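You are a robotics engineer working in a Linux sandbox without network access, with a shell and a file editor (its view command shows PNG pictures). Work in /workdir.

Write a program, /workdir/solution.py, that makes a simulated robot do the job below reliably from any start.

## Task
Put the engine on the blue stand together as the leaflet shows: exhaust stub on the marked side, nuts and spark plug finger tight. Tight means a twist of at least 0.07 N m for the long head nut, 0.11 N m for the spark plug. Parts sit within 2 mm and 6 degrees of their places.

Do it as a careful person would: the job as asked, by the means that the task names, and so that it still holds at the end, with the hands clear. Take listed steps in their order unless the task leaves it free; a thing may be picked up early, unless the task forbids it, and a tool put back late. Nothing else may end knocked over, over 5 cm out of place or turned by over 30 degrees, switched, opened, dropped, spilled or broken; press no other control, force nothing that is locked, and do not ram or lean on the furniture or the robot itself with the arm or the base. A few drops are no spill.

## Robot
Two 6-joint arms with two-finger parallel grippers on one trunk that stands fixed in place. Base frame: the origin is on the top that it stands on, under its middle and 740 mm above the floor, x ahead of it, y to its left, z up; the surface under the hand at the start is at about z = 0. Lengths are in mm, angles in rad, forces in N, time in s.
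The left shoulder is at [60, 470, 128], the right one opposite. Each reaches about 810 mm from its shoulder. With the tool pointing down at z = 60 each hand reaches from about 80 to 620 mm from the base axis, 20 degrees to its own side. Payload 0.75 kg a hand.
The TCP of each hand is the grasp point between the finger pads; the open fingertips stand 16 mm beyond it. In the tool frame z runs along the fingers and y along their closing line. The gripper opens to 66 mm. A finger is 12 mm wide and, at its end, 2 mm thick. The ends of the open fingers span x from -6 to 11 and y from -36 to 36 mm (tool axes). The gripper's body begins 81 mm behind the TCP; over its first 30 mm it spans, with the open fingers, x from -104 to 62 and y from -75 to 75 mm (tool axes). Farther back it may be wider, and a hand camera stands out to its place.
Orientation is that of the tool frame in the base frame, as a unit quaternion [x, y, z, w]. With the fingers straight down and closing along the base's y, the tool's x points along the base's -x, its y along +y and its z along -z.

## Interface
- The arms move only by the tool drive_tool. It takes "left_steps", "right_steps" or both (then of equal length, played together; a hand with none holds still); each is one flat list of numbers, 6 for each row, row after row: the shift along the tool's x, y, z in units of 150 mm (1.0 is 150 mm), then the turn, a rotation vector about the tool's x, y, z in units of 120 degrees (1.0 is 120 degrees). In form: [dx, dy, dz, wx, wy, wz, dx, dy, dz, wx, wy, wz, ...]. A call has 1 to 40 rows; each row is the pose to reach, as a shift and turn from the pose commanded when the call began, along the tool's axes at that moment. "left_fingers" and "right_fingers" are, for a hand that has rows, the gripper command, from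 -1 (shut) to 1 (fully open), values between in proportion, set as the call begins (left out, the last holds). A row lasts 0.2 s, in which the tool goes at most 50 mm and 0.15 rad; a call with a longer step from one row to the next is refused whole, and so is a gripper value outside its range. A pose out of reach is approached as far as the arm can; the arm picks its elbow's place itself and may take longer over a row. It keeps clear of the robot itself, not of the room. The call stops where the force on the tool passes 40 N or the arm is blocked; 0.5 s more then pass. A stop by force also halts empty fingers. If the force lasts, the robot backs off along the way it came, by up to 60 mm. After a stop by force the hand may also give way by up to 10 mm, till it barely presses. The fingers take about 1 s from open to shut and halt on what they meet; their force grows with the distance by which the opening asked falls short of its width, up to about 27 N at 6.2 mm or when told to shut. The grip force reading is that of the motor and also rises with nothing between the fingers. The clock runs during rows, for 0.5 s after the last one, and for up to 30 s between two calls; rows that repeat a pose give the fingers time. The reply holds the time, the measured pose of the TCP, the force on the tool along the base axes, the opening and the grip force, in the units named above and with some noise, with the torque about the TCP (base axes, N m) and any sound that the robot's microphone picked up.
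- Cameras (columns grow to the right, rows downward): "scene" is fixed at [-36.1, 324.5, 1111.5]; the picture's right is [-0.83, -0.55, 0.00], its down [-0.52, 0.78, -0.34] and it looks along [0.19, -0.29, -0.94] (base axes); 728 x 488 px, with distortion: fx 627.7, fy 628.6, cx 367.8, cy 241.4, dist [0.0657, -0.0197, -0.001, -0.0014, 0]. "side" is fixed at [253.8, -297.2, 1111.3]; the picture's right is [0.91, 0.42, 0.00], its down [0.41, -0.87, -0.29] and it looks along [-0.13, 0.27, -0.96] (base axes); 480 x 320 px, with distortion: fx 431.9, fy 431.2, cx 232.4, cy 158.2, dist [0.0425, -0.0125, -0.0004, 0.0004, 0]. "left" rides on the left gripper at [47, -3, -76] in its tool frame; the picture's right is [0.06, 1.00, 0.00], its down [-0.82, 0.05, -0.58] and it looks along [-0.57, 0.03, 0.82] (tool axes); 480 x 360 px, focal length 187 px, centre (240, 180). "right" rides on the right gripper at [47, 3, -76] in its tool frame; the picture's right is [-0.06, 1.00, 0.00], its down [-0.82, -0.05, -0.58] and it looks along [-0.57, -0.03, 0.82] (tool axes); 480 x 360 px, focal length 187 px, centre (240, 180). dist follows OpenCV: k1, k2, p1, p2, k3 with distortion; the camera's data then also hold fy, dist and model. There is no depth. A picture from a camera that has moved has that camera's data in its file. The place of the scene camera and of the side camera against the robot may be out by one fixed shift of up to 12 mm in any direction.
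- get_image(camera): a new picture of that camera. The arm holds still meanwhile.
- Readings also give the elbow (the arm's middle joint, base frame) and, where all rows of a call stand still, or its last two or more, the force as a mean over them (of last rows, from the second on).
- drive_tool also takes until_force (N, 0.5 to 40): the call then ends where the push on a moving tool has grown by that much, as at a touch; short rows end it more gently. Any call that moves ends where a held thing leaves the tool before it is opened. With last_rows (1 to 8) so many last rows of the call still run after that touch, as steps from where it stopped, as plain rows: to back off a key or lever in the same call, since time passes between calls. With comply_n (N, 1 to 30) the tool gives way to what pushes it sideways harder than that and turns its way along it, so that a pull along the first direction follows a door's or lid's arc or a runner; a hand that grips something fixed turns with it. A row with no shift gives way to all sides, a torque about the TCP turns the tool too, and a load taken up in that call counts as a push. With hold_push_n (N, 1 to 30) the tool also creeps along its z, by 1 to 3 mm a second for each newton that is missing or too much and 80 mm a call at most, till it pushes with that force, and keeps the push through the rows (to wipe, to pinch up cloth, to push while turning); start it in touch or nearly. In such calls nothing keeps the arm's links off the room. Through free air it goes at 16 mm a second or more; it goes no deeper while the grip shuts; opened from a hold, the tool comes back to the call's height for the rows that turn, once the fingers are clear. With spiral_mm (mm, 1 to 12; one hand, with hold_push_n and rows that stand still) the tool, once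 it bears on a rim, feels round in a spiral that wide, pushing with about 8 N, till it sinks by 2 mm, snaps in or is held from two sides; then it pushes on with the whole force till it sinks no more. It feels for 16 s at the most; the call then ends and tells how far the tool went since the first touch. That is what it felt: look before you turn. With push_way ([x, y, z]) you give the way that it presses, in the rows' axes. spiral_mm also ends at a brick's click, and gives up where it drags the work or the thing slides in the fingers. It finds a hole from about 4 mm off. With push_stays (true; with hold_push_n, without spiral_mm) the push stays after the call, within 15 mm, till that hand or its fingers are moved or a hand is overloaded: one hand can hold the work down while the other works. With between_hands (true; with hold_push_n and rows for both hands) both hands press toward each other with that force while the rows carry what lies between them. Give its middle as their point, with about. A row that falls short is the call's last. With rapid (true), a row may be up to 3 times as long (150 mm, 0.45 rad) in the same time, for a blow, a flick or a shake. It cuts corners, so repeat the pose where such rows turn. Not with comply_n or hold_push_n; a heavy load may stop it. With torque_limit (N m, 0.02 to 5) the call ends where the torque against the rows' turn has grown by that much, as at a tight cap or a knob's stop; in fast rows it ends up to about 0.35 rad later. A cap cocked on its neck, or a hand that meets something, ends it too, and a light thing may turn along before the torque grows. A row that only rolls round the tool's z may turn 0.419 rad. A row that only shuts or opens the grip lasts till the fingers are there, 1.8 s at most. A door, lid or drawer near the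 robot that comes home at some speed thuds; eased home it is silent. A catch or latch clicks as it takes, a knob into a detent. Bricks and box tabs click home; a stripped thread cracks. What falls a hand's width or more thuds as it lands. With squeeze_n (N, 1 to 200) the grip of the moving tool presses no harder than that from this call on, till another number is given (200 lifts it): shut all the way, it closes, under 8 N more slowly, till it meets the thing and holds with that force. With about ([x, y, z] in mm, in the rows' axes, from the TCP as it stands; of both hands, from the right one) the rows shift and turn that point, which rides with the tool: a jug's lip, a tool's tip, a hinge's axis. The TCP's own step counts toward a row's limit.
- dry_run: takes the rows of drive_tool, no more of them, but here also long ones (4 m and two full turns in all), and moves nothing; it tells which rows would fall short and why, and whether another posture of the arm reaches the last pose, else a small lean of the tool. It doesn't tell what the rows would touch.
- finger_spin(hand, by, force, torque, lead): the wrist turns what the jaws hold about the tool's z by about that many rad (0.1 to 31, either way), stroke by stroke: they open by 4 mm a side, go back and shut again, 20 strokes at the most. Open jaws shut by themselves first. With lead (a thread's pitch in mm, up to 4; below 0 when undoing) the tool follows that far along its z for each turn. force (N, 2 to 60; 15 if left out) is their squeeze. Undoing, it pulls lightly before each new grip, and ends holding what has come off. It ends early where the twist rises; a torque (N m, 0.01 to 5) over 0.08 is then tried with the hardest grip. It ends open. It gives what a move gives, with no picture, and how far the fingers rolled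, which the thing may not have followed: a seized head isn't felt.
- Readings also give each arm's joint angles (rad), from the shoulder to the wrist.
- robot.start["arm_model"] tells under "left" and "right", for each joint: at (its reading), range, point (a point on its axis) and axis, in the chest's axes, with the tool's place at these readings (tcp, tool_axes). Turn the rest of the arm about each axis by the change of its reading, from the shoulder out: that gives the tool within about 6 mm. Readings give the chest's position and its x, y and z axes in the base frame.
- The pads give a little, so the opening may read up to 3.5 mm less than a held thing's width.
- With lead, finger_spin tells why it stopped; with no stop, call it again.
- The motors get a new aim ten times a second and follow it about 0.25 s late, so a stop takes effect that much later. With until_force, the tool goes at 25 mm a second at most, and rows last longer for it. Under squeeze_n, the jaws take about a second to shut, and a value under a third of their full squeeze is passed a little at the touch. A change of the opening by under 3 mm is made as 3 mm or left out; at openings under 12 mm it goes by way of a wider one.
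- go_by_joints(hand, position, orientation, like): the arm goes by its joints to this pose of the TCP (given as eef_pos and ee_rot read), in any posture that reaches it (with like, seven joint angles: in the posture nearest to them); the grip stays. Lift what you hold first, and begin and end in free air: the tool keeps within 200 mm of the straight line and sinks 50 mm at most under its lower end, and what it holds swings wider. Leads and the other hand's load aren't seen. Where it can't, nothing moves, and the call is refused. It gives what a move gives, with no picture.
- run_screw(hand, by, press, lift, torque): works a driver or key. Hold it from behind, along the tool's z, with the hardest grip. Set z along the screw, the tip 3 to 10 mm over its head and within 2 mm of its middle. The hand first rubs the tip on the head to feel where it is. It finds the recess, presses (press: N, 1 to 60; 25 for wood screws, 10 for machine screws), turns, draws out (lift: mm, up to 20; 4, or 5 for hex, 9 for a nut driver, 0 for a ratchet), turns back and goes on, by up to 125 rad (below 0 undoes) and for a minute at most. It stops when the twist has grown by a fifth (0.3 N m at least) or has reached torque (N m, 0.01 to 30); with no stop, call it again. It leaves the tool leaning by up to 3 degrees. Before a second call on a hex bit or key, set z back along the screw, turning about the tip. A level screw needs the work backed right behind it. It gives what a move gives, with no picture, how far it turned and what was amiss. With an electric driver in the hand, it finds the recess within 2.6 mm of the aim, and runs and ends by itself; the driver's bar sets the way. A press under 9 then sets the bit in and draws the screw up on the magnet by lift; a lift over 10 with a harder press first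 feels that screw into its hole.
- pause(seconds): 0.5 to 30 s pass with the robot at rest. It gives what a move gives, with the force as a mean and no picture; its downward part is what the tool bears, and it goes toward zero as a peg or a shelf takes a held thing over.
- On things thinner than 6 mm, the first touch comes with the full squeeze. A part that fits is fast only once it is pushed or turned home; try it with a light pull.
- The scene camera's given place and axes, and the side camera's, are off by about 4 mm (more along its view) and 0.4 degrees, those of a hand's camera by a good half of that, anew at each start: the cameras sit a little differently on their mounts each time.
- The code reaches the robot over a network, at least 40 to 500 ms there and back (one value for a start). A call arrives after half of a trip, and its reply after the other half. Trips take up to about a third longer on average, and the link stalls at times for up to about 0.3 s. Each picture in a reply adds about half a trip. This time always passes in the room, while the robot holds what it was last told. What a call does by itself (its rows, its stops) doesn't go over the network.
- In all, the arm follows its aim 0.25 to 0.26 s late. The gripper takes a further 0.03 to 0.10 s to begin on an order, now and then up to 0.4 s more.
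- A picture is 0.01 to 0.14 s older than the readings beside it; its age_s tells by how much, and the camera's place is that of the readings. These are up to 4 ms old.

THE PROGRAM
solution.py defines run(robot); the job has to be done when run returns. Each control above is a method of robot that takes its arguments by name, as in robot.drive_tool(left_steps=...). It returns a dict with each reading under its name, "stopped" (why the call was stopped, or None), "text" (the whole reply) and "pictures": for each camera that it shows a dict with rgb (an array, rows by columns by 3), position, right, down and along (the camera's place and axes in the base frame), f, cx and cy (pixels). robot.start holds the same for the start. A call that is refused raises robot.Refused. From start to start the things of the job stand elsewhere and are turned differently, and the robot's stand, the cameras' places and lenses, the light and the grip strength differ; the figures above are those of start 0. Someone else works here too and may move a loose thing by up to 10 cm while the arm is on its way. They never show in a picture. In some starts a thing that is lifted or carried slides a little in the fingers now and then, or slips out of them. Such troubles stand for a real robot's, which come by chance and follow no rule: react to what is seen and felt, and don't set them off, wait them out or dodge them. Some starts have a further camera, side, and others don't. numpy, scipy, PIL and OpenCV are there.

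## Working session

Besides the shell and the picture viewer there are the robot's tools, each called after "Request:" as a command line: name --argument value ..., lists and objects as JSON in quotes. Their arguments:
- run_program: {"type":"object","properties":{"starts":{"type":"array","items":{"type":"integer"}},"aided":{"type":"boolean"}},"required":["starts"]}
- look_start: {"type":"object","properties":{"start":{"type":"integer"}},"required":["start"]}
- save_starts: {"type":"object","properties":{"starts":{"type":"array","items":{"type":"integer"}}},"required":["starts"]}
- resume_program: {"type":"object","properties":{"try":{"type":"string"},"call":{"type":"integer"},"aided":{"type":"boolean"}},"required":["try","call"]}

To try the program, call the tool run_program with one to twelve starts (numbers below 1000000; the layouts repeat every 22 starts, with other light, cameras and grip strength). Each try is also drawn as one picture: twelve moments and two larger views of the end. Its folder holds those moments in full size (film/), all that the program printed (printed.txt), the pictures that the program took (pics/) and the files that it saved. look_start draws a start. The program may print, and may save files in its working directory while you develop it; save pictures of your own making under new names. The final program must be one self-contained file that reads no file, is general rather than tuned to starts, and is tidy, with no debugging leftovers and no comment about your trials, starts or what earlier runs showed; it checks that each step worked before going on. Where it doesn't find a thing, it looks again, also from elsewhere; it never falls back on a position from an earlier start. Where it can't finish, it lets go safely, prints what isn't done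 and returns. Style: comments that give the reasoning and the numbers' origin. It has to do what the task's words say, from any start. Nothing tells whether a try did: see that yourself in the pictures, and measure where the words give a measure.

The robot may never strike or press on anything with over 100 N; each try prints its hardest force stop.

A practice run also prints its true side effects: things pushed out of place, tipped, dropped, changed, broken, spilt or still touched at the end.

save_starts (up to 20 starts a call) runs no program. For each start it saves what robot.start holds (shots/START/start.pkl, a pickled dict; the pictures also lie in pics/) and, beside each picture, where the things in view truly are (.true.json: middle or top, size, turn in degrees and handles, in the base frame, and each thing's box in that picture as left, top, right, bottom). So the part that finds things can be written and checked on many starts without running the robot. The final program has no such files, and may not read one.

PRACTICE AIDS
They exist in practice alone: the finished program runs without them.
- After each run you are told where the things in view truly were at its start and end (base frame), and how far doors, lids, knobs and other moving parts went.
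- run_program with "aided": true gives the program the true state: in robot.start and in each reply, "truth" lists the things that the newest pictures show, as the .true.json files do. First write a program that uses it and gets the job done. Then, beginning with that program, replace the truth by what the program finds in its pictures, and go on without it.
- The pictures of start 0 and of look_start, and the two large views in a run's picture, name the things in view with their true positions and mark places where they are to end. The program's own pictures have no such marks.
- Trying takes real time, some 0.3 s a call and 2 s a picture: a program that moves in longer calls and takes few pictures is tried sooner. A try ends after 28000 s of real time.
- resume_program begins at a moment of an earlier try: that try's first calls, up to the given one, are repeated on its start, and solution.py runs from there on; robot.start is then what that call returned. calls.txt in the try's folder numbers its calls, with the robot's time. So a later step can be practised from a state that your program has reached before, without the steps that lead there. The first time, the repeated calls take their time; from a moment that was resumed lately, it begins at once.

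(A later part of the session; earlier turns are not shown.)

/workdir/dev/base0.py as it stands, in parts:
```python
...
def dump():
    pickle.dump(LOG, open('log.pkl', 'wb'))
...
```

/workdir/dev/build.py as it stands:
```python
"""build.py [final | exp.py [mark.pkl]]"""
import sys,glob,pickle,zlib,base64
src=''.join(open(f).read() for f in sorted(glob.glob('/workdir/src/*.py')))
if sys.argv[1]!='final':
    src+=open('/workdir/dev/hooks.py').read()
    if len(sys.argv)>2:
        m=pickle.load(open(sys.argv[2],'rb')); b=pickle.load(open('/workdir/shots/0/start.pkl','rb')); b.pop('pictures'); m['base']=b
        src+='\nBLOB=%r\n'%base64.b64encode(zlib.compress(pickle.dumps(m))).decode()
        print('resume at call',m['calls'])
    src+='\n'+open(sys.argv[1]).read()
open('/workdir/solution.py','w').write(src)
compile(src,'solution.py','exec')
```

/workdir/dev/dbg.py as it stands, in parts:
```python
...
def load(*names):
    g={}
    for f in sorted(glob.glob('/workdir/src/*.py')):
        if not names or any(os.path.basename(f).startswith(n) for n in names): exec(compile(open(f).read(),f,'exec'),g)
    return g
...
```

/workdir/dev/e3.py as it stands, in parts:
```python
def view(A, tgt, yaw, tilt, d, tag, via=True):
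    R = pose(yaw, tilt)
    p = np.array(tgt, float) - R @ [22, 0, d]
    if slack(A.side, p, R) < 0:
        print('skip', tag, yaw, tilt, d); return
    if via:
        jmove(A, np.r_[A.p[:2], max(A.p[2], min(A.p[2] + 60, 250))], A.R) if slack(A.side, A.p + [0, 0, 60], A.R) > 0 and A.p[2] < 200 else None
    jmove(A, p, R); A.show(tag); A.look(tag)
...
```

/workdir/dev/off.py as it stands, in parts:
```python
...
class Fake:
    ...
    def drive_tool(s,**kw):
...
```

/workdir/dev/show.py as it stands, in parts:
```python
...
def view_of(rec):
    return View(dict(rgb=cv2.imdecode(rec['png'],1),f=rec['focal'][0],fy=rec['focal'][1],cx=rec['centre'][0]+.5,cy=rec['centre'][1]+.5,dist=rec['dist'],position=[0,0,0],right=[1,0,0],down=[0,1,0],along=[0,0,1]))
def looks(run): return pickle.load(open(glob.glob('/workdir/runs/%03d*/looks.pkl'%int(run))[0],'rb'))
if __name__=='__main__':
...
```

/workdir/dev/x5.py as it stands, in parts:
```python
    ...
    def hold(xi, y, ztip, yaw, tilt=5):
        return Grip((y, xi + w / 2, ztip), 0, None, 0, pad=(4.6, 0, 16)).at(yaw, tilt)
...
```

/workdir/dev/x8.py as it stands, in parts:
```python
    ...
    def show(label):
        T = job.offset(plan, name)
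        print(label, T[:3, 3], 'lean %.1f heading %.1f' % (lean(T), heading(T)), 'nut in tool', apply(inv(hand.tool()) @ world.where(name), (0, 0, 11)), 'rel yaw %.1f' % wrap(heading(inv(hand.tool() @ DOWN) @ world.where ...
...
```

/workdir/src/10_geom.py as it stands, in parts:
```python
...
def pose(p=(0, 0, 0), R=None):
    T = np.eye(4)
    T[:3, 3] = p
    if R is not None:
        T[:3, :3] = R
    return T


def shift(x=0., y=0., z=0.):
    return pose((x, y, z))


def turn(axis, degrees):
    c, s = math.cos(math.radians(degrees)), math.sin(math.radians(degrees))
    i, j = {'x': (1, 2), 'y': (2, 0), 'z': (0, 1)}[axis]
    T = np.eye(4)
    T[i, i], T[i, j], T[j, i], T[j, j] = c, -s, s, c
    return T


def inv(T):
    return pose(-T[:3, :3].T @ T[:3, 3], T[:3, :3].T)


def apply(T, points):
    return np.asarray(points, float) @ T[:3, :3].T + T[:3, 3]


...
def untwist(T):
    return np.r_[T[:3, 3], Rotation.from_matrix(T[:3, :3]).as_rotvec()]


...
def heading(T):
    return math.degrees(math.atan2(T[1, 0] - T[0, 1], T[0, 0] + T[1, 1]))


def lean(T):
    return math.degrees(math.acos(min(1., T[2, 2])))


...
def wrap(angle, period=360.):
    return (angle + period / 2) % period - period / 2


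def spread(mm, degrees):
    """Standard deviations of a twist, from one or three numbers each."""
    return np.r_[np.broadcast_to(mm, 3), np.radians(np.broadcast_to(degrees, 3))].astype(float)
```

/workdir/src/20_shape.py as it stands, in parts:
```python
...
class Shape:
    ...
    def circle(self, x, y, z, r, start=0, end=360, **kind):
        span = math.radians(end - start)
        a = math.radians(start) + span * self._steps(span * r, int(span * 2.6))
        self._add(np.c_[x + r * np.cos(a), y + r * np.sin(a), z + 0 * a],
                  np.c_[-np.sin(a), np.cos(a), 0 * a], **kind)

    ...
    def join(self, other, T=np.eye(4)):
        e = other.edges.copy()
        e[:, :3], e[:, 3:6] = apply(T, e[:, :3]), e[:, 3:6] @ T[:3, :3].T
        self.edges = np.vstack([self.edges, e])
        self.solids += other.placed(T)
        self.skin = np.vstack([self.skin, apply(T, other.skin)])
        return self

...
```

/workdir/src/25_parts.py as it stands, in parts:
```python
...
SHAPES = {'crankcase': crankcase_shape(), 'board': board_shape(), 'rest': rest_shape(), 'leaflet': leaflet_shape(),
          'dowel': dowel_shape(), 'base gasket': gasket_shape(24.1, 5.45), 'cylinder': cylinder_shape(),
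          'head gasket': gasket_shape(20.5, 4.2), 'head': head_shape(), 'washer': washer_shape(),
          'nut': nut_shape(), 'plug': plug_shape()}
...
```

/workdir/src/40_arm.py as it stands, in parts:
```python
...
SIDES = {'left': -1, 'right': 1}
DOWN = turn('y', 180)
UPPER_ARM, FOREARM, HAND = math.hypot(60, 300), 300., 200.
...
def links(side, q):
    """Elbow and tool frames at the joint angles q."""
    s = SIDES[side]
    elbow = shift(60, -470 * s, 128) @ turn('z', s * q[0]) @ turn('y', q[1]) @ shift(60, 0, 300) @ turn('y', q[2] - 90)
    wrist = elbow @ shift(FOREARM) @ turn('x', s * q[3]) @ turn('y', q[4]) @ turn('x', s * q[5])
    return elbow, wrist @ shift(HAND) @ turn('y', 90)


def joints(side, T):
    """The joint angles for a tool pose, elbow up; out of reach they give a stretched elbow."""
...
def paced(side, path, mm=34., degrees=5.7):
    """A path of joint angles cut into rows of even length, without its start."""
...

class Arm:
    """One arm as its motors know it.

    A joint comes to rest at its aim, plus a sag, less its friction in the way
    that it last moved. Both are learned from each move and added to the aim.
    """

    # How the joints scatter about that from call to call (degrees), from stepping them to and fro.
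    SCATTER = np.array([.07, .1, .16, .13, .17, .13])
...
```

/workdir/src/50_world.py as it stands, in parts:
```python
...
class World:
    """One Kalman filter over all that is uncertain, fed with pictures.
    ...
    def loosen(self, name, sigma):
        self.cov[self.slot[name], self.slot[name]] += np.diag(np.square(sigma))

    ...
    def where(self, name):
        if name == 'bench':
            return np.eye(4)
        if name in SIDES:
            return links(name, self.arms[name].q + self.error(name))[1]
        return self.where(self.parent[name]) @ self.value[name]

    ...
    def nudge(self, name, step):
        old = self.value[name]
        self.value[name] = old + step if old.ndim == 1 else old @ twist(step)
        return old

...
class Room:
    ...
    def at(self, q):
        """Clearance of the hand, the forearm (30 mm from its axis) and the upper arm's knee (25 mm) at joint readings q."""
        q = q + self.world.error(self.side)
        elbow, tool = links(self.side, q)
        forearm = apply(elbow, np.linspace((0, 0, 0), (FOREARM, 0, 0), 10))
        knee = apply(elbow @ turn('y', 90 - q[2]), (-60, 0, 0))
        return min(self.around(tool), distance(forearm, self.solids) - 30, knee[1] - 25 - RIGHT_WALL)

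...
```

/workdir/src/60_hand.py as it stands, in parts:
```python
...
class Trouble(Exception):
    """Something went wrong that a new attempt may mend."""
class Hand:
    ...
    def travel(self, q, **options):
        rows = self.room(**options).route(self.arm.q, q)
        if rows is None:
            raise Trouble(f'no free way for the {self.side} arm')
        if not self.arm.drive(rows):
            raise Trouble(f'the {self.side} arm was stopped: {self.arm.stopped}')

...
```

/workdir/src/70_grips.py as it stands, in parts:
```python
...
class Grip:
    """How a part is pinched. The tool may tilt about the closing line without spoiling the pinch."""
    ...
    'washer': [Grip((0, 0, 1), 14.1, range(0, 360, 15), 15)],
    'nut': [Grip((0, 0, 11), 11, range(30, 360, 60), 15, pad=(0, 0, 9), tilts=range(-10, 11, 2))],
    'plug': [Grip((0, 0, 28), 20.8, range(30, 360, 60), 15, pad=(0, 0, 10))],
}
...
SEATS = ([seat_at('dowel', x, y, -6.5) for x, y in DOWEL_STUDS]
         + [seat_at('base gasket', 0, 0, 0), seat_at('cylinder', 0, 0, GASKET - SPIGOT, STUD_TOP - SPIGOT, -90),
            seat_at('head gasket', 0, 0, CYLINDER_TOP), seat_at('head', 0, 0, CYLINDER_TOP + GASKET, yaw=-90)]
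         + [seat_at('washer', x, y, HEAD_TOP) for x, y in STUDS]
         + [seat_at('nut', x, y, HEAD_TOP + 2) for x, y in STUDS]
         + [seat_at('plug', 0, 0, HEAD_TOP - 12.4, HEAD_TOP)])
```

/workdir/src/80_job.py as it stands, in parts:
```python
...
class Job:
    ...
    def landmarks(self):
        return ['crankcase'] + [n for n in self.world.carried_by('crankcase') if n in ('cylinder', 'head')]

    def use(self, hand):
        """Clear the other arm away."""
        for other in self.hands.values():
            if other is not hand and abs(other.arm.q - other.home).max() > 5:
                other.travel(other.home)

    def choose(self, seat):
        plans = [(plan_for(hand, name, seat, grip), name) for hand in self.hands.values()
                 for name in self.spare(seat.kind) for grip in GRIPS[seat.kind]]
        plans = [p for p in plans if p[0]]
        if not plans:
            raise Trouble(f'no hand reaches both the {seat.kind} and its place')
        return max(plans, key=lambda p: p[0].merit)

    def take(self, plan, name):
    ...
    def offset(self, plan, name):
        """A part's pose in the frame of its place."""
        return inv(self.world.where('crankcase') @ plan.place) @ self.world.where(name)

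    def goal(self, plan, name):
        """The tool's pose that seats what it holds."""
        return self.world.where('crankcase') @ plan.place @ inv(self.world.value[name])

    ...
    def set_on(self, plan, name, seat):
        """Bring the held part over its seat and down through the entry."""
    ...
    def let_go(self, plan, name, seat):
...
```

View /workdir/v/a.png

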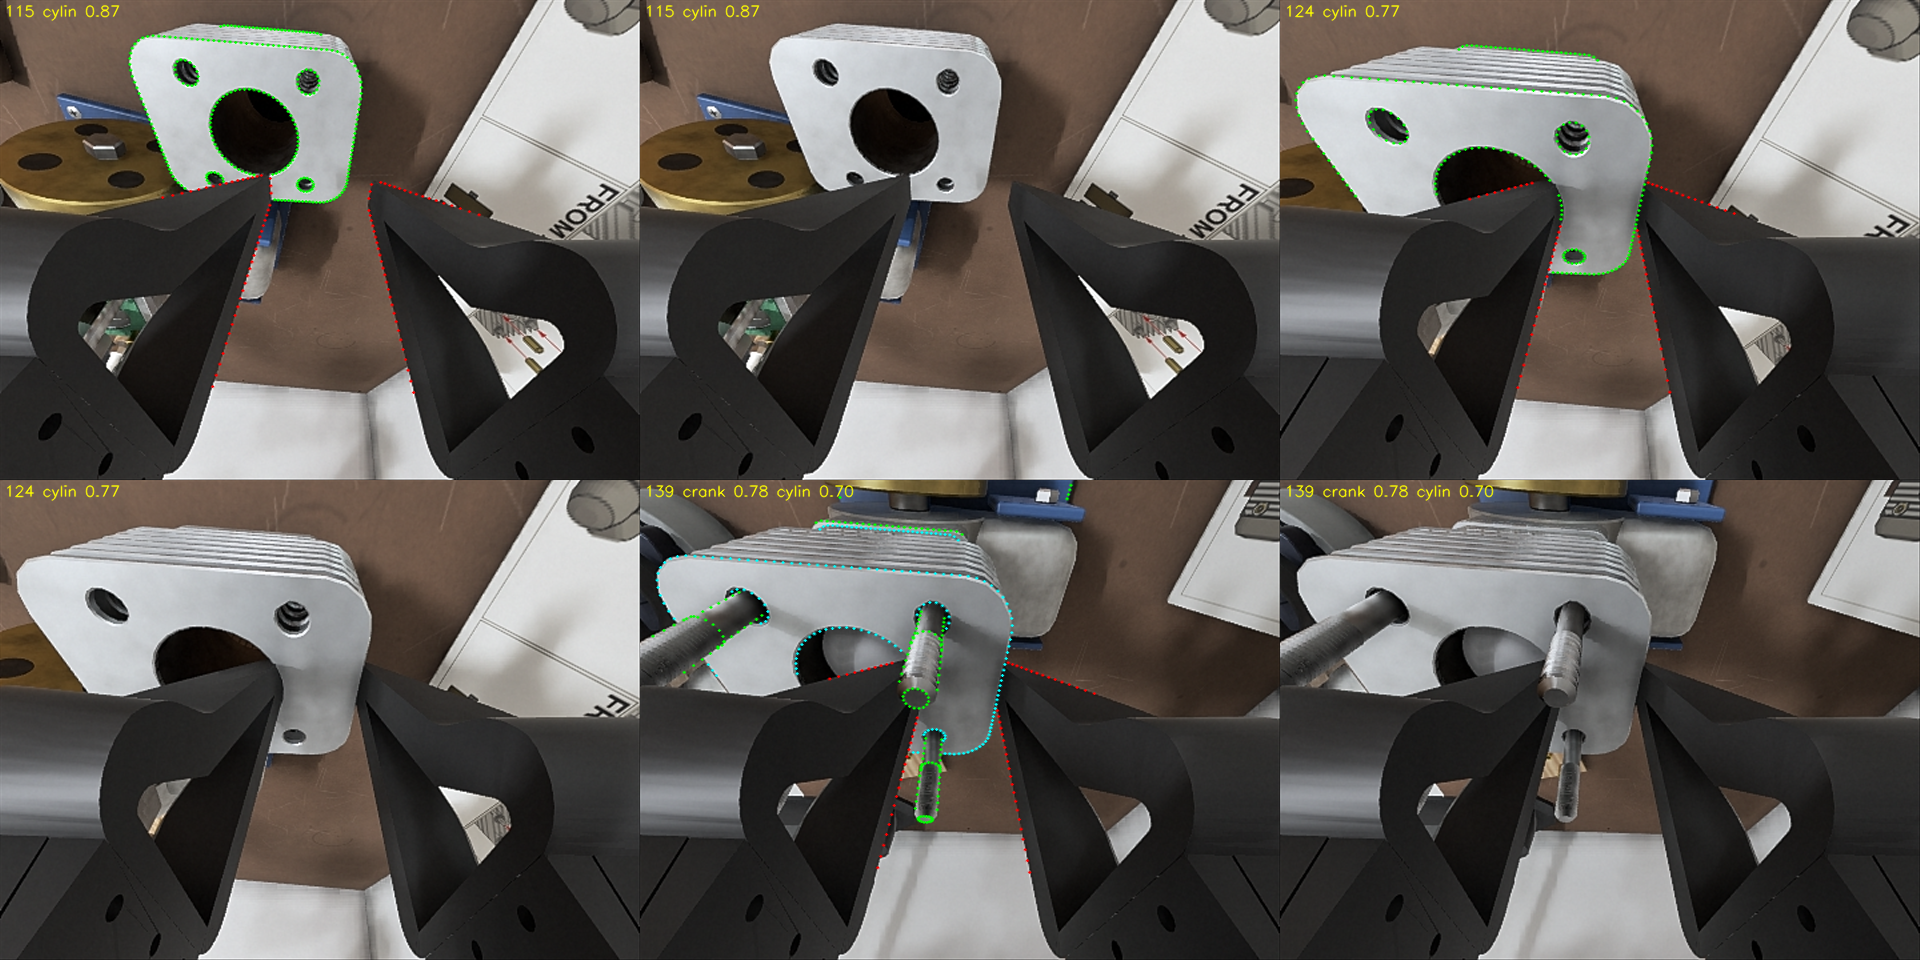

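```bash
cd /workdir && python3 - <<'E'
import re
p='src/40_arm.py'; s=open(p).read()
a=s.index('class Arm:')
s=s[:a]+'''def burden(q):
    """Shoulder and elbow sag and rub in step with the levers of what they carry; 1 at middle reach."""
    upper, fore = np.radians([q[1], q[1] + q[2]])
    reach = 60 * math.cos(upper) + 300 * math.sin(upper) + FOREARM * math.sin(fore)
    return np.array([1, max(.4, (reach + 40) / 370), max(.5, math.sin(fore)), 1, 1, 1])


class Arm:
    """One arm as its motors know it.

    A joint comes to rest at its aim, plus a sag, less its friction in the way
    that it last moved. Both are learned from each move and added to the aim.
    """

    # How the joints scatter about that from call to call (degrees), from stepping them to and fro.
    SCATTER = np.array([.1, .15, .25, .15, .2, .17])

    def __init__(self, robot, side):
        self.robot, self.side = robot, side
        self.read(robot.start)
        self.sag = np.array([0, .95, .6, 0, 0, 0])
        self.friction = np.array([.3, .5, .42, .12, .1, .25])
        self.doubt = np.tile(np.diag([.2, .1]) ** 2, (6, 1, 1))
        self.way, self.unsure = np.zeros(6), False
        self.aim = self.aim_for(self.q)

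    def read(self, reply):
        def get(name):
            return reply[self.side + '_' + name]
        self.reply, self.stopped = reply, reply['stopped']
        tool = pose(get('eef_pos'), Rotation.from_quat(get('ee_rot')).as_matrix())
        self.q, self.width, self.force = joints(self.side, tool), get('grip_width'), np.array(get('contact_force'))
        self.twist = float(tool[:3, 2] @ get('torque'))

    def aim_for(self, q):
        return q - burden(q) * (self.sag - self.friction * self.way)

    def send(self, aims, **options):
        """Drive through the aims, 20 rows a call so that no turn nears half a circle."""
        aims = np.vstack([paced(self.side, step, 45, 8) for step in zip([self.aim, *aims], aims)])
        for k in range(0, len(aims), 20):
            back = inv(links(self.side, self.aim)[1])
            rows = [untwist(back @ links(self.side, a)[1]) / spread(150, 120) for a in aims[k:k + 20]]
            self.read(self.robot.drive_tool(**{self.side + '_steps': np.ravel(rows).tolist()}, **options))
            self.aim = aims[k:k + 20][-1]
            if self.stopped:
                self.way, self.unsure = np.zeros(6), True
                self.aim = self.aim_for(self.q)
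                return False
        return True

    def drive(self, rows, dwell=1, free=True, **options):
        """Follow rows of joint readings; free says that nothing is expected to hold the arm back."""
        start, passed, aims = self.q, self.q, []
        for row in rows:
            # A joint changes its way once it has to go back by more than the readings' grain.
            moves = abs(row - passed) > .05
            self.way = np.where(moves, np.sign(row - passed), self.way)
            passed = np.where(moves, row, passed)
            aims.append(self.aim_for(row))
        done = self.send(np.array(aims + aims[-1:] * dwell), **options)
        if done and free and self.unsure:
            # A stop has moved the robot's own aim; free again, the joints tell where it lies.
            self.aim, self.unsure = self.aim_for(self.q), False
            self.doubt += np.diag([.15, 0]) ** 2
        elif done and free:
            self.learn(rows[-1], abs(rows[-1] - start).max())
        return done

    def learn(self, goal, travel):
        """A Kalman step for each joint; sag and friction change with the posture."""
        self.doubt += np.diag([.04 ** 2 + min(.15, .005 * travel) ** 2, min(.04, .002 * travel) ** 2])
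        for j, scale in enumerate(burden(goal)):
            h = scale * np.array([1, -self.way[j]])
            gain = self.doubt[j] @ h / (h @ self.doubt[j] @ h + self.SCATTER[j] ** 2)
            step = gain * np.clip(self.q[j] - goal[j], -1, 1)
            self.sag[j] += step[0]
            self.friction[j] = np.clip(self.friction[j] + step[1], 0, 1.2)
            self.doubt[j] -= np.outer(gain, h @ self.doubt[j])

    def fingers(self, width, relax=False):
        """The command runs from -1 (shut) to 1 (66 mm).

        With relax, the joints drop their lead against friction, which would make them creep when shaken.
        """
        if relax:
            self.way = np.zeros(6)
        self.send([self.aim_for(self.q) if relax else self.aim], **{self.side + '_fingers': float(np.clip(width / 33 - 1, -1, 1))})

    def roll(self, degrees, pace=23., **options):
        """Turn the tool about its own z with the last joint alone, which may go 24 degrees a row."""
        steps = np.linspace(0, degrees, 1 + math.ceil(abs(degrees) / pace))[1:]
        rows = [(0, 0, 0, 0, 0, step / 120) for step in [*steps, degrees]]
        before, sign = self.q[5], SIDES[self.side]
        self.read(self.robot.drive_tool(**{self.side + '_steps': np.ravel(rows).tolist()}, **options))
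        self.way[5] = 0 if self.stopped else np.sign(degrees) * sign
        self.aim = np.r_[self.aim[:5], self.q[5] if self.stopped else self.aim[5] + degrees * sign]
        return (self.q[5] - before) * sign
'''
open(p,'w').write(s)
p='src/70_grips.py'; s=open(p).read()
s=s.replace("'nut': [Grip((0, 0, 11), 11, range(30, 360, 60), 15, pad=(0, 0, 9), tilts=range(-10, 11, 2))],","'nut': [Grip((0, 0, 12), 11, range(30, 360, 60), 15)],")
s=s.replace("'plug': [Grip((0, 0, 28), 20.8, range(30, 360, 60), 15, pad=(0, 0, 10))],","'plug': [Grip((0, 0, 28), 20.8, range(30, 360, 60), 15, tilts=range(-55, 46, 5))],")
open(p,'w').write(s)
E
cat > src/85_screw.py <<'E'


# ------------------------------------------------------------------ screwing

@dataclasses.dataclass
class Thread:
    spot: float       # the height on the part that the fingertips come down to
    opening: float    # leaves 3.5 mm a side round the hexagon's corners
    pitch: float
    tight: float      # N m, from the task


THREADS = {'nut': Thread(5, 20, 1., .07), 'plug': Thread(24.5, 31, 1.25, .11)}


class Screwing:
    """Turns a nut or the plug, which stands on its thread, by strokes of the last joint."""

    def __init__(self, job, name, seat):
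        self.job, self.world, self.name, self.seat = job, job.world, name, seat
        self.thread = THREADS[seat.kind]
        stances = [stance for hand in job.hands.values() for stance in self.stances(hand)]
        if not stances:
            raise Trouble(f'no hand can turn the {seat.kind}')
        _, self.hand, self.slant, self.first, self.last = max(stances, key=lambda stance: stance[0])
        self.arm = self.hand.arm

    def height(self):
        return (inv(self.world.where('crankcase') @ self.seat.place) @ self.world.where(self.name))[2, 3]

    def reading(self, hand, slant, rolled, rise=0., pad=0.):
        """Joint readings with the fingertips beside the part, pad mm off the tool's axis along its x."""
        spot = shift(*apply(self.world.where(self.name), (0, 0, self.thread.spot + rise))) @ slant @ DOWN
        sign = SIDES[hand.side]
        spot = spot @ turn('z', rolled - sign * hand.reading(spot @ shift(0, 0, -16))[5])
        return np.r_[hand.reading(spot @ shift(-pad, 0, -16))[:5], sign * rolled]

    def stances(self, hand):
        """Merit, hand, slant of the tool and range of the roll, for the least slants that are in reach.

        Near the robot the shoulder can't swing in far enough, so the tool has to lean.
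        """
        room, found = hand.room(self.thread.opening, skip=[self.name, *SIDES]), []
        rolls = np.arange(-170, 171, 10)
        for degrees, way in [(0, 0), *itertools.product(range(2, 19, 2), range(0, 360, 45))]:
            slant = turn('z', way) @ turn('y', degrees) @ turn('z', -way)
            ends = [self.reading(hand, slant, 0, rise) for rise in (-self.height(), 25)]
            if min(map(slack, ends)) < .7 or ends[1][2] < 32:
                continue
            free = [min(room.at(np.r_[q[:5], SIDES[hand.side] * r]) - due for q, due in zip(ends, (0, 8))) > 0 for r in rolls]
            spans = [[r for r, _ in span] for clear, span in itertools.groupby(zip(rolls, free), lambda f: f[1]) if clear]
            span = max(spans, key=len, default=[0])
            if span[-1] - span[0] >= 110:
                busy = abs(hand.arm.q - hand.home).max() > 5
                merit = (span[-1] - span[0]) / 100 - degrees / 4 + min(1., ends[0][2] / 55) + busy / 2
                found.append((merit, hand, slant, span[0], span[-1]))
            if len(found) > 7:
                break
        return found

    def rolled(self):
        return SIDES[self.hand.side] * self.arm.q[5]

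    def askew(self):
        """The roll that would lay the pads on two flats."""
        return wrap(heading(inv(self.hand.tool() @ DOWN) @ self.world.where(self.name)) - 30, 60) * -1

    def start(self):
        """The earliest roll at which the pads lie on two flats."""
        return self.first + (self.rolled() + self.askew() - self.first) % 60

    def look(self, degrees=5.):
        self.world.loosen(self.name, spread((.1, .1, .3), (.4, .4, degrees)))
        if self.hand.look(*self.job.landmarks(), self.name)[-1] < .5:
            self.world.loosen(self.name, spread((.5, .5, 2), (2, 2, 20)))
            if self.hand.see(self.name) < .4:
                raise Trouble(f'the {self.seat.kind} is not on its thread')

    def come(self, rise, pad=0.):
        q = self.reading(self.hand, self.slant, self.rolled() + self.askew(), rise, pad)
        self.arm.drive(paced(self.hand.side, [self.arm.q, q], 4, 4))

    def centre(self, pad=0.):
        """Turning on the spot keeps the hand's place only roughly, and the part sinks as it turns."""
        for _ in range(3):
            miss = apply(inv(self.hand.tool()) @ self.world.where(self.name), (0, 0, self.thread.spot)) - (pad, 0, 16)
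            print('   centre', miss, 'askew %.1f height %.2f' % (self.askew(), self.height()))
            if (abs(miss) < (2, 2, 2)).all() and abs(self.askew()) < 6:
                return
            self.come(0, pad)
            self.look(0)

    def stroke(self):
        """One stroke; gives whether the twist ended it."""
        self.arm.fingers(0, relax=True)
        # The stop comes a quarter of a second late, so go slowly where the seat may be near.
        pace = 23 if self.height() > 1.5 else 10
        got = self.arm.roll(self.last - self.rolled(), pace, torque_limit=self.thread.tight + .04)
        stopped = bool(self.arm.stopped)
        print('   stroke %.0f twist %.2f width %.1f' % (got, self.arm.twist, self.arm.width), stopped)
        self.arm.fingers(self.thread.opening)
        self.world.nudge(self.name, spread((0, 0, -got / 360 * self.thread.pitch), (0, 0, -got)))
        return stopped

    def tighten(self):
        """Turn on in small steps, measuring the twist; gives it, less the wrist's own friction."""
        # With the hexagon in the middle of the pads, both of them bear on a corner.
        self.centre(pad=3.5)
        self.arm.roll(-8)
        idle = np.mean([self.step(2) for _ in range(4)])
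        self.arm.fingers(0, relax=True)
        twists = []
        while len(twists) < 4 or len(twists) < 12 and np.mean(twists[-4:]) < 1.7 * self.thread.tight:
            twists.append(self.step(2) - idle)
        print('   tighten idle %.3f' % idle, np.array(twists), self.arm.width)
        self.arm.fingers(self.thread.opening)
        self.world.nudge(self.name, spread(0, (0, 0, -len(twists))))
        return np.mean(twists[-4:])

    def step(self, degrees):
        self.arm.roll(degrees)
        return -self.arm.twist

    def run(self):
        self.job.use(self.hand)
        self.arm.fingers(self.thread.opening)
        self.hand.travel(self.reading(self.hand, self.slant, self.first + 30, 25 + SHAPES[self.seat.kind].skin[:, 2].max() - self.thread.spot))
        self.look(0)
        self.arm.roll(self.start() - self.rolled())
        self.come(24)
        self.look(0)
        self.come(0)
        self.look(0)
        for _ in range(30):
            self.centre()
            stopped = self.stroke()
            if stopped:
                self.look(20)
            self.arm.roll(self.start() - self.rolled())
            self.look()
            if stopped or self.height() < -.3:
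                twist = self.tighten()
                self.look(10)
                print('   twist %.3f height %.2f' % (twist, self.height()))
                if twist > 1.25 * self.thread.tight:
                    self.come(45)
                    return
        raise Trouble(f'the {self.seat.kind} did not come tight')
E
cat > dev/hooks.py <<'E'


# ---- development hooks
import pickle, os, time, traceback, zlib
np.set_printoptions(suppress=True, linewidth=220, precision=2)
T0 = time.time()


class Tap:
    def __init__(s, robot, calls=0):
        s._r, s.start, s.Refused, s.calls, s.t, s.log = robot, robot.start, robot.Refused, calls, 0, []

    def __getattr__(s, name):
        f = getattr(s._r, name)
        def g(**kw):
            r = f(**kw)
            s.calls += 1
            s.t = r.get('time_s', s.t)
            s.log.append((s.calls, name, kw, {k: v for k, v in r.items() if k != 'pictures'}))
            if r.get('stopped') or any(w in r['text'] for w in ('sound', 'reach', 'hear', 'thud', 'click', 'crack')):
                print('   #%d %s:' % (s.calls, name), {k: v for k, v in kw.items() if 'steps' not in k}, r.get('stopped'), '|', ' '.join(l for l in r['text'].split('\n') if not l.startswith(('left_', 'right_', 'chest', 'stopped', 'time_s')) and 'joints allow' not in l)[:400])
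            return r
        return g


def state(job_or_world):
    w = getattr(job_or_world, 'world', job_or_world)
    return dict(parent=dict(w.parent), value={k: v.copy() for k, v in w.value.items()}, slot=dict(w.slot), cov=w.cov.copy(), last_q=dict(w.last_q),
                arms={s: {k: (v.copy() if hasattr(v, 'copy') else v) for k, v in vars(a).items() if k not in ('robot', 'reply')} for s, a in w.arms.items()})


def restore(w, st):
    for k in ('parent', 'value', 'slot', 'cov', 'last_q'):
        setattr(w, k, st[k])
    for s, a in w.arms.items():
        vars(a).update(st['arms'][s])


TAP = [None]
LOOKS = []
def flush_looks():
    with open('looks.pkl', 'ab') as f:
        while LOOKS:
            f.write(pickle.dumps(LOOKS.pop(0)))

_see = World.see
def see(self, view, camera, name, others=(), **kw):
    before = inv(self.where(camera)) @ self.where(name)
    if not LOOKS or getattr(view, 'rec', None) is not LOOKS[-1]:
        flush_looks()
        st = state(self); st['cov'] = st['cov'].astype(np.float32)
        view.call = getattr(view, 'call', TAP[0].calls)
        view.rec = dict(call=view.call, camera=camera, before=st, focal=view.focal, centre=view.centre, dist=view.dist, seen=[])
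        LOOKS.append(view.rec)
    share = _see(self, view, camera, name, others, **kw)
    after = inv(self.where(camera)) @ self.where(name)
    view.rec['seen'].append((name, list(others), share))
    view.rec['after'] = {k: v.copy() for k, v in self.value.items()}, dict(self.parent)
    if name not in SIDES or share < .6:
        d = untwist(inv(before) @ after) / spread(1, 1)
        print('   #%d see %s %s%s %.2f moved %s' % (TAP[0].calls, camera[0], name, '+' * bool(others), share, d))
    return share
World.see = see

_drive = Arm.drive
def drive(self, rows, *a, **kw):
    q0 = self.q
    r = _drive(self, rows, *a, **kw)
    A, B, C = (links(self.side, q)[1] for q in (q0, rows[-1], self.q))
    print('   #%d t%.0f %s n%d by %s miss %s dq %s F %s' % (TAP[0].calls, TAP[0].t, self.side[0], len(rows), B[:3, 3] - A[:3, 3], C[:3, 3] - B[:3, 3], self.q - rows[-1], self.force))
    return r
Arm.drive = drive

_fingers = Arm.fingers
def fingers(self, width, *a, **kw):
    A = links(self.side, self.q)[1]
    r = _fingers(self, width, *a, **kw)
    print('   #%d t%.0f %s fingers %.1f -> %.1f force %.1f moved %s' % (TAP[0].calls, TAP[0].t, self.side[0], width, self.width, self.reply[self.side + '_grasp_force'], links(self.side, self.q)[1][:3, 3] - A[:3, 3]))
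    return r
Arm.fingers = fingers


def mark(job, label, **extra):
    print('== mark', label, 'call', TAP[0].calls, 't', TAP[0].t, 'real %.0f cpu %.0f' % (time.time() - T0, time.process_time()), time.strftime('%H:%M:%S'), flush=True)
    own = {k: v for k, v in vars(job).items() if k not in ('robot', 'world', 'hands')}
    pickle.dump(dict(state=state(job), calls=TAP[0].calls, own=own, homes={s: h.home for s, h in job.hands.items()}, extra=extra,
                     pictures={s: TAP[0].start['pictures'][s] for s in SIDES}), open('mark_%04d.pkl' % TAP[0].calls, 'wb'))


def resumed(robot, blob):
    import base64
    m = pickle.loads(zlib.decompress(base64.b64decode(blob)))
    TAP[0].calls = m['calls']
    robot.start = dict(m['base'], pictures=m['pictures'])
    job = Job(robot)
    restore(job.world, m['state'])
    vars(job).update(m['own'])
    for s, h in job.hands.items():
        h.home = m['homes'][s]
    return job, m['extra']


def wrapped(main):
    def run(robot):
        TAP[0] = Tap(robot)
        try:
            main(TAP[0])
        except Exception:
            print(traceback.format_exc())
        print('calls', TAP[0].calls, 'robot s', TAP[0].t, 'real s %.0f' % (time.time() - T0), 'cpu %.0f' % time.process_time())
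        flush_looks()
        pickle.dump(TAP[0].log, open('calls.pkl', 'wb'))
    return run
E
python3 - <<'E'
p='/workdir/dev/show.py'; s=open(p).read()
s=s.replace("rgb=cv2.imdecode(rec['png'],1)","rgb=cv2.imdecode(rec['png'],1) if 'png' in rec else rgb_of(rec)")
s=s.replace("def looks(run): return pickle.load(open(glob.glob('/workdir/runs/%03d*/looks.pkl'%int(run))[0],'rb'))",
'''def rgb_of(rec):
    fs=glob.glob('%s/pics/%03d_%s.png'%(rec['dir'],rec['call'],rec['camera'].split()[0]))
    return cv2.imread(fs[0])[:,:,::-1].copy() if fs else np.full((360,480,3),100,np.uint8)
def looks(run):
    d=glob.glob('/workdir/runs/%03d_*'%int(run))[0]; f=open(d+'/looks.pkl','rb'); out=[]
    while True:
        try: r=pickle.load(f)
        except EOFError: return out
        if isinstance(r,list): return r
        r['dir']=d; out.append(r)''')
open(p,'w').write(s)
E
ls runs/022_start22/pics | head -8; ls runs/022_start22/pics | tail -3; grep -n "see r nut" runs/022_start22/printed.txt | head -3
cat > dev/x9.py <<'E'
def main(robot):
    job, extra = resumed(robot, BLOB)
    for arm in job.world.arms.values():
        arm.sag, arm.friction = np.array([0, .95, .6, 0, 0, 0]), np.array([.3, .5, .42, .12, .1, .25])
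        arm.aim = arm.aim_for(arm.q)
    for group in ([SEATS[10], SEATS[12], SEATS[11], SEATS[13]], SEATS[14:]):
        names = []
        for seat in group:
            mark(job, seat.kind)
            plan, name = job.choose(seat)
            print('plan', name, plan.hand.side, plan.drop, plan.merit, lean(plan.hold @ DOWN), plan.hold[2, 0])
            job.use(plan.hand)
            job.take(plan, name)
            job.set_on(plan, name, seat)
            mark(job, 'set', plan=(plan.hand.side, plan.hold, plan.place, plan.drop), name=name)
            plan.place = shift(0, 0, job.offset(plan, name)[2, 3]) @ plan.place
            job.let_go(plan, name, seat)
            names.append(name)
        for name, seat in zip(names, group):
            mark(job, 'screw', name=name)
            s = Screwing(job, name, seat)
            print('stance', s.hand.side, lean(s.slant), s.first, s.last)
            s.run()
    mark(job, 'end')
run = wrapped(main)
E
python3 dev/build.py dev/x9.py runs/020_start22/mark_0292.pkl
```

```text
359_right.json
359_right.png
361_right.json
361_right.png
363_right.json
363_right.png
367_right.json
367_right.png
405_right.png
410_right.json
410_right.png
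5:   #312 see r nut 7 0.85 moved [-0.33  0.11  1.4   0.3   0.41  0.58]
10:   #314 see r nut 7 0.80 moved [ 0.06 -0.    0.21 -0.09  0.02 -0.12]
18:   #318 see r nut 7 0.86 moved [ 0.07 -0.04  0.49  0.29  0.18  1.1 ]
resume at call 292
```

```bash
cd /workdir && python3 - <<'E'
p='/workdir/dev/show.py'; s=open(p).read()
s=s.replace("""    fs=glob.glob('%s/pics/%03d_%s.png'%(rec['dir'],rec['call'],rec['camera'].split()[0]))
    return cv2.imread(fs[0])[:,:,::-1].copy() if fs else np.full((360,480,3),100,np.uint8)""",
"""    cam=rec['camera'].split()[0]
    fs=sorted(glob.glob('%s/pics/*_%s.png'%(rec['dir'],cam)),key=lambda f:int(os.path.basename(f).split('_')[0]))
    for f in sorted(fs,key=lambda f:abs(int(os.path.basename(f).split('_')[0])-rec['call'])):
        if f not in SUMS: SUMS[f]=int(cv2.imread(f).sum())
        if SUMS[f]==rec['sum']: return cv2.imread(f)[:,:,::-1].copy()
    return np.full((360,480,3),100,np.uint8)
SUMS={}""")
open(p,'w').write(s)
p='/workdir/dev/hooks.py'; s=open(p).read()
s=s.replace("view.rec = dict(call=view.call,","view.rec = dict(call=view.call, sum=int(view.rgb.sum()),")
open(p,'w').write(s)
p='/workdir/src/85_screw.py'; s=open(p).read()
s=s.replace("25 + SHAPES[self.seat.kind].skin[:, 2].max() - self.thread.spot))","40))")
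open(p,'w').write(s)
E
python3 dev/build.py dev/x9.py runs/020_start22/mark_0292.pkl; df -h /workdir | tail -1; du -sh runs; tail -5 runs/020_start22/calls.txt | cut -c1-200
```

```text
resume at call 292
/dev/vda        252G  1.9G   80G   3% /
370M	runs
288 539.4 s drive_tool
289 539.6 s get_image
290 541.1 s drive_tool
291 542.5 s drive_tool
292 542.7 s get_image
```

Request:
resume_program --try "020_start22" --call 292

```text
start 22: the program ran to its end; ended at 1487 s after 559 calls; force stops 0; side effects: none; picture: runs/024_start22/film.png
truly, at the start (base frame, mm): dowel sleeve middle [44.0, -169.0, 20.0], turned -70.0 degrees; dowel sleeve middle [61.0, -216.0, 20.0], turned -70.0 degrees; base gasket middle [99.0, 252.0, 22.0], turned -100.0 degrees; cylinder middle [280.0, 133.0, 39.0], turned -79.0 degrees; head gasket middle [80.0, 149.0, 22.0], turned -100.0 degrees; cylinder head middle [206.0, 376.0, 11.0], turned -98.0 degrees; head washer middle [91.0, -152.0, 22.0], turned -70.0 degrees; head washer middle [108.0, -199.0, 22.0], turned -70.0 degrees; head washer middle [125.0, -246.0, 22.0], turned -70.0 degrees; head washer middle [141.0, -293.0, 22.0], turned -70.0 degrees; long head nut middle [138.0, -135.0, 22.0], turned -70.0 degrees; long head nut middle [155.0, -182.0, 22.0], turned -70.0 degrees; long head nut middle [172.0, -229.0, 22.0], turned -70.0 degrees; long head nut middle [188.0, -277.0, 22.0], turned -70.0 degrees; spark plug middle [89.0, -296.0, 52.0], turned -70.0 degrees; engine parts board middle [121.0, -221.0, 14.0], turned -70.0 degrees
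truly, at the end (base frame, mm): cylinder middle [195.0, 20.0, 148.0], turned -90.0 degrees; cylinder head middle [199.0, 20.0, 199.0], turned -91.0 degrees; head washer middle [224.0, -4.0, 211.0], turned -62.0 degrees; head washer middle [176.0, 44.0, 211.0], turned -61.0 degrees; head washer middle [176.0, -3.0, 211.0], turned -39.0 degrees; long head nut middle [176.0, 44.0, 221.0], turned -113.0 degrees; long head nut middle [224.0, -4.0, 221.0], turned -143.0 degrees; long head nut middle [176.0, -4.0, 221.0], turned 82.0 degrees; long head nut middle [224.0, 44.0, 221.0], turned -142.0 degrees; spark plug middle [199.0, 20.0, 234.0], turned -158.0 degrees; gasket rest middle [89.0, 201.0, 11.0], turned -100.0 degrees; engine parts board middle [120.0, -222.0, 14.0], turned -71.0 degrees; engine leaflet middle [512.0, 214.0, 133.0], turned -86.0 degrees
 22.6 False
   #827 t1448 l fingers 31.0 -> 30.6 force 0.0 moved [-0.3  0.3  0.2]
   #829 see l crankcase 0.78 moved [ 0.26 -0.07  0.04 -0.02 -0.04  0.01]
   #829 see l cylinder 0.00 moved [0. 0. 0. 0. 0. 0.]
   #829 see l head 0.74 moved [-0.12  0.16  0.03  0.01  0.01 -0.  ]
   #829 see l plug 10 0.61 moved [-0.01 -0.04 -0.09 -0.05 -0.07  0.21]
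   centre [1.17 0.01 0.91] askew -0.8 height -0.19
   #830 t1454 l fingers 0.0 -> 22.6 force 27.6 moved [-0.4  0.   0.2]
   stroke 300 twist -0.19 width 22.6 False
   #832 t1462 l fingers 31.0 -> 30.6 force 0.0 moved [-0.1  0.   0. ]
   #834 see l crankcase 0.75 moved [-0.11 -0.55  0.21 -0.12  0.01 -0.02]
   #834 see l cylinder 0.00 moved [0. 0. 0. 0. 0. 0.]
   #834 see l head 0.71 moved [ 0.19 -0.15 -0.21 -0.02 -0.01 -0.01]
   #834 see l plug 10 0.56 moved [-0.   -0.02 -0.08 -0.13  0.1   0.58]
   centre [-2.73  0.51  1.94] askew -0.7 height -1.30
   #835 t1468 l n1 by [ 0.97  2.67 -1.95] miss [2.93 1.23 0.05] dq [-0.43  0.26 -0.42  0.09  0.52 -0.02] F [ 1.3 -6.3  1.8]
   #836 see l crankcase 0.76 moved [-0.06  0.25 -0.08  0.05  0.02  0.01]
   #836 see l cylinder 0.00 moved [0. 0. 0. 0. 0. 0.]
   #836 see l head 0.73 moved [-0.13 -0.13  0.03 -0.02  0.02 -0.02]
   #836 see l plug 10 0.55 moved [-0.01  0.01  0.05  0.07 -0.1   0.22]
   centre [2.45 2.05 0.03] askew 0.3 height -1.25
   #837 t1470 l n1 by [-3.04 -0.89 -0.04] miss [-1.16 -0.21  0.04] dq [ 0.17  0.02 -0.05 -0.07  0.09 -0.06] F [ 3.2 -5.6  1.9]
   #838 see l crankcase 0.79 moved [ 0.06 -0.03  0.02 -0.01 -0.01  0.  ]
   #838 see l cylinder 0.00 moved [0. 0. 0. 0. 0. 0.]
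   #838 see l head 0.73 moved [-0.06  0.02 -0.   -0.    0.01 -0.01]
   #838 see l plug 10 0.57 moved [-0.01 -0.03 -0.04 -0.03 -0.07  0.1 ]
   centre [-0.9  -0.85  0.06] askew -0.7 height -1.30
   #844 t1477 l fingers 0.0 -> 22.6 force 26.6 moved [ 1.1 -0.6  0.5]
   tighten idle 0.042 [0.18 0.21 0.22 0.17] 22.6
   #849 t1483 l fingers 31.0 -> 30.6 force 0.0 moved [-0.7  1.  -0. ]
   #850 see l crankcase 0.74 moved [ 0.05 -0.22  0.11 -0.05 -0.01 -0.  ]
   #850 see l cylinder 0.00 moved [0. 0. 0. 0. 0. 0.]
   #850 see l head 0.74 moved [ 0.04 -0.21 -0.15 -0.02  0.02 -0.06]
   #850 see l plug 10 0.50 moved [-0.   -0.02 -0.11 -0.07  0.01 -0.51]
   twist 0.193 height -1.39
   #851 t1487 l n12 by [-2.11 -5.53 44.  ] miss [ 0.21 -0.37  0.7 ] dq [-0.12  0.45 -0.92  0.27  0.59 -0.02] F [-1.9  6.  -3.8]
== mark end call 851 t 1487.3 real 1410 cpu 77 10:24:00
calls 851 robot s 1487.3 real s 1410 cpu 77
```

View /workdir/runs/024_start22/film.png

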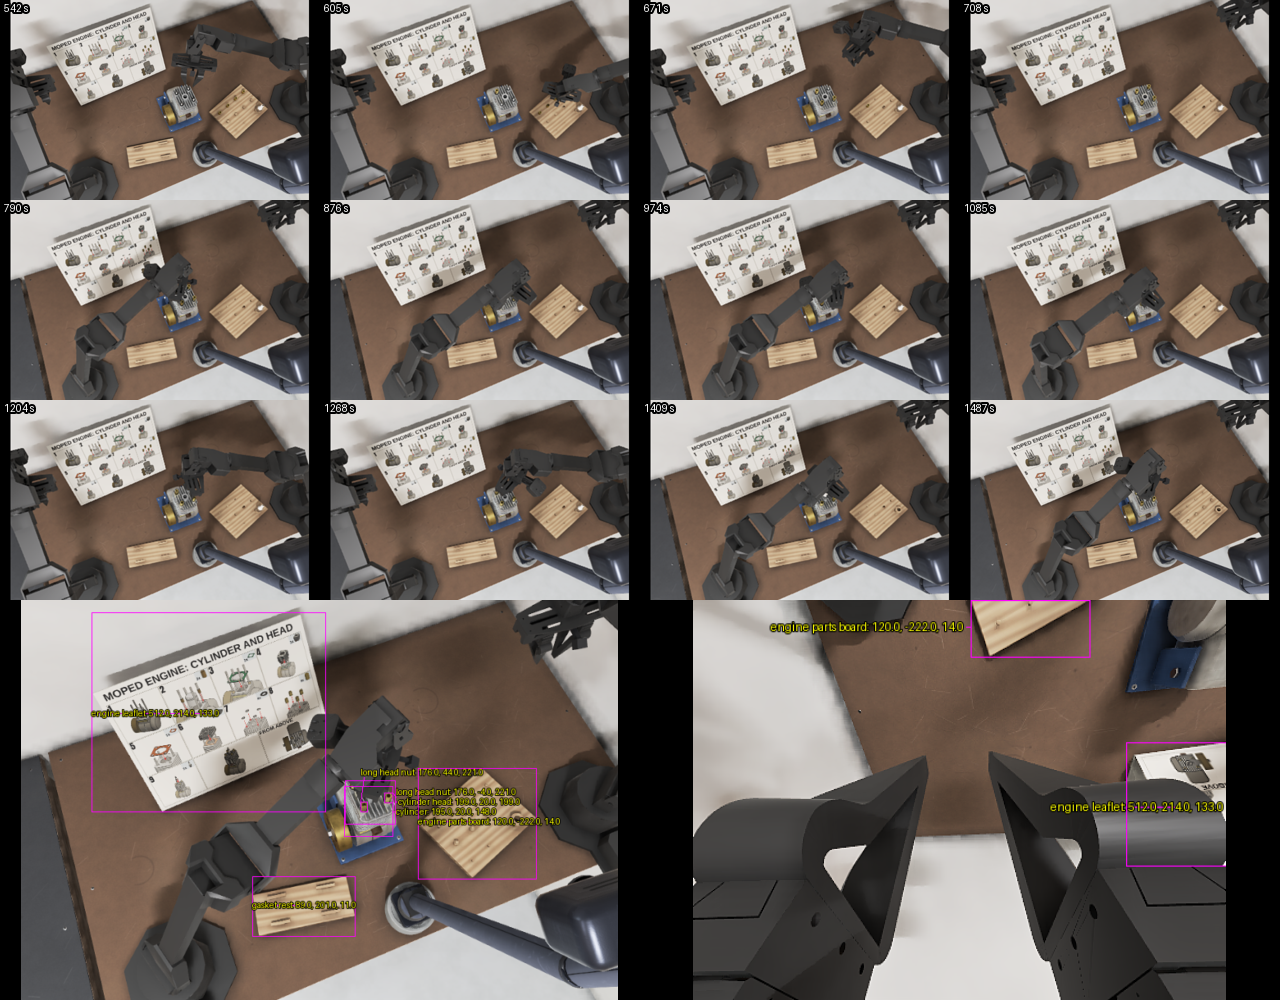

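```bash
cd /workdir && grep -v -e " see " -e "fingers" -e " miss \[.*dq" -e "^   centre" runs/024_start22/printed.txt | cut -c1-200; grep -c "centre" runs/024_start22/printed.txt
```

```text
== mark nut call 292 t 0 real 1 cpu 1 10:00:31
plan nut 9 right 0 3.0139092870788815 19.999999999999993 -0.3420201433256688
take miss [-0.05 -0.04  0.84]
over [ 1.2   0.85 11.56] 0.7650282892756253
after [-0.23 -0.17 -3.47] 0.8057636624017681 [2.9 5.3 3. ]
== mark set call 311 t 578.5 real 54 cpu 7 10:01:25
let go [ 0.02 -0.11  0.06] 0.3825818896080105
clear [ 0.01 -0.14  0.11] 0.4054773989716023
== mark nut call 316 t 584.0 real 62 cpu 8 10:01:33
plan nut 8 right 0 3.286636187339024 10.000000000000012 -0.17364817766693044
take miss [0.16 1.2  0.13]
over [-0.41  0.65 11.4 ] 0.3563078582029787
after [-0.37 -0.18 -3.29] 0.3923231399332204 [2.1 5.6 2.4]
== mark set call 336 t 624.4 real 119 cpu 16 10:02:30
let go [-0.11 -0.13 -0.41] 0.24574481626717157
clear [-0.11 -0.11 -0.38] 0.34399373458646587
== mark nut call 341 t 629.6 real 127 cpu 17 10:02:37
plan nut 6 right 0 2.950721231351785 19.999999999999993 -0.3420201433256688
take miss [-0.12 -0.19  0.81]
over [ 1.27 -0.24 13.19] 0.5816197704992013
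after [ 0.   -0.06 -3.62] 0.7507284411900395 [2.5 6.9 3.1]
== mark set call 359 t 657.6 real 173 cpu 22 10:03:23
let go [ 0.03 -0.07 -0.08] 0.32263997556769947
clear [ 0.04 -0.09 -0.07] 0.34566254971272514
== mark nut call 364 t 663.1 real 181 cpu 23 10:03:31
plan nut 7 right 0 3.361956423708997 4.999999999999992 0.08715574274765804
take miss [0.58 0.29 0.64]
over [ 0.19  0.39 12.34] 0.3382858508206615
after [-0.47 -0.11 -3.43] 0.3527161854530529 [1.8 6.8 3.3]
== mark set call 383 t 696.2 real 228 cpu 28 10:04:18
let go [-0.35 -0.07 -0.15] 0.40191215435223665
clear [-0.38 -0.08 -0.08] 0.3591955645292689
== mark screw call 388 t 701.5 real 235 cpu 28 10:04:25
stance left 0.0 -170 170
   stroke 331 twist -0.07 width 10.1 False
   stroke 300 twist -0.06 width 10.1 False
   stroke 300 twist -0.06 width 10.1 False
   stroke 300 twist -0.04 width 10.1 False
   stroke 300 twist -0.05 width 10.1 False
   stroke 300 twist -0.05 width 10.1 False
   stroke 300 twist -0.08 width 10.1 False
   tighten idle 0.030 [0.04 0.02 0.03 0.07 0.05 0.01 0.07 0.06 0.07 0.06 0.06 0.07] 10.2
   twist 0.065 height -0.33
   #462 drive_tool: {'torque_limit': 0.11000000000000001} stopped in row 4 (left hand): the torque grew by the amount asked; the commanded pose is now the measured one | 
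   stroke 26 twist 0.12 width 10.1 True
   tighten idle 0.040 [0.05 0.09 0.13 0.21] 10.4
   twist 0.120 height -0.49
== mark screw call 483 t 860.3 real 474 cpu 38 10:08:25
stance left 4.000000000000042 -170 170
   stroke 323 twist -0.03 width 10.6 False
   stroke 299 twist -0.06 width 10.6 False
   stroke 299 twist -0.05 width 10.6 False
   stroke 298 twist -0.04 width 10.6 False
   stroke 299 twist -0.05 width 10.6 False
   stroke 299 twist -0.06 width 10.6 False
   stroke 299 twist -0.03 width 10.6 False
   #534 drive_tool: {'torque_limit': 0.11000000000000001} stopped in row 6 (left hand): the torque grew by the amount asked; the commanded pose is now the measured one | 
   stroke 48 twist 0.13 width 10.3 True
   tighten idle 0.057 [0.06 0.08 0.06 0.07 0.2  0.1  0.1  0.16] 10.4
   twist 0.140 height -0.25
== mark screw call 559 t 994.3 real 667 cpu 46 10:11:37
stance left 0.0 -170 170
   stroke 307 twist -0.07 width 10.1 False
   stroke 300 twist -0.09 width 10.1 False
   stroke 301 twist -0.07 width 10.1 False
   stroke 300 twist -0.05 width 10.1 False
   stroke 301 twist -0.06 width 10.1 False
   stroke 300 twist -0.05 width 10.1 False
   stroke 300 twist -0.05 width 10.1 False
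   tighten idle 0.053 [ 0.04  0.04  0.03  0.07 -0.01  0.05  0.03  0.02  0.03 -0.   -0.    0.06] 10.2
   twist 0.019 height -0.38
   #630 drive_tool: {'torque_limit': 0.11000000000000001} stopped in row 6 (left hand): the torque grew by the amount asked; the commanded pose is now the measured one | 
   stroke 52 twist 0.12 width 10.1 True
   tighten idle 0.083 [0.02 0.14 0.1  0.14 0.16] 10.3
   twist 0.133 height -0.57
== mark screw call 650 t 1146.6 real 880 cpu 53 10:15:10
stance right 0.0 -170 170
   stroke 311 twist -0.06 width 10.1 False
   stroke 301 twist -0.06 width 10.1 False
   stroke 301 twist -0.06 width 10.1 False
   stroke 301 twist -0.08 width 10.1 False
   stroke 301 twist -0.09 width 10.1 False
   stroke 301 twist -0.02 width 10.1 False
   stroke 300 twist -0.07 width 10.1 False
   tighten idle 0.034 [0.04 0.   0.04 0.04 0.04 0.03 0.01 0.05 0.07 0.04 0.05 0.07] 10.2
   twist 0.059 height -0.35
   #737 drive_tool: {'torque_limit': 0.11000000000000001} stopped in row 6 (right hand): the torque grew by the amount asked; the commanded pose is now the measured one | 
   stroke 45 twist 0.10 width 10.2 True
   tighten idle 0.014 [0.04 0.09 0.11 0.08 0.1  0.14 0.19] 10.4
   twist 0.128 height -0.70
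== mark plug call 761 t 1324.2 real 1111 cpu 63 10:19:01
plan plug 10 right 0 3.064781227880429 25.000000000000004 -0.42261826174069955
take miss [ 1.94 -0.53  0.3 ]
over [ 0.84 -0.66 14.5 ] 1.24902800921954
after [ 0.52 -0.64 -1.66] 0.5600265652305751 [3.7 3.7 3.4]
over [ 0.72 -1.05 19.39] 0.3607307584089801
after [ 0.75  0.25 -4.37] 0.24192806701652864 [1.6 4.9 2.1]
== mark set call 785 t 1364.0 real 1173 cpu 69 10:20:04
let go [ 0.12 -0.07 -1.52] 0.6394391531833656
clear [ 0.13 -0.11 -1.57] 0.5369338689171157
== mark screw call 790 t 1369.8 real 1183 cpu 70 10:20:14
stance left 0.0 -170 170
   stroke 290 twist -0.06 width 22.6 False
   stroke 300 twist -0.06 width 22.6 False
   stroke 299 twist -0.07 width 22.6 False
   stroke 300 twist -0.06 width 22.6 False
   stroke 302 twist -0.07 width 22.6 False
   stroke 300 twist -0.19 width 22.6 False
   tighten idle 0.042 [0.18 0.21 0.22 0.17] 22.6
   twist 0.193 height -1.39
== mark end call 851 t 1487.3 real 1410 cpu 77 10:24:00
calls 851 robot s 1487.3 real s 1410 cpu 77
76
```

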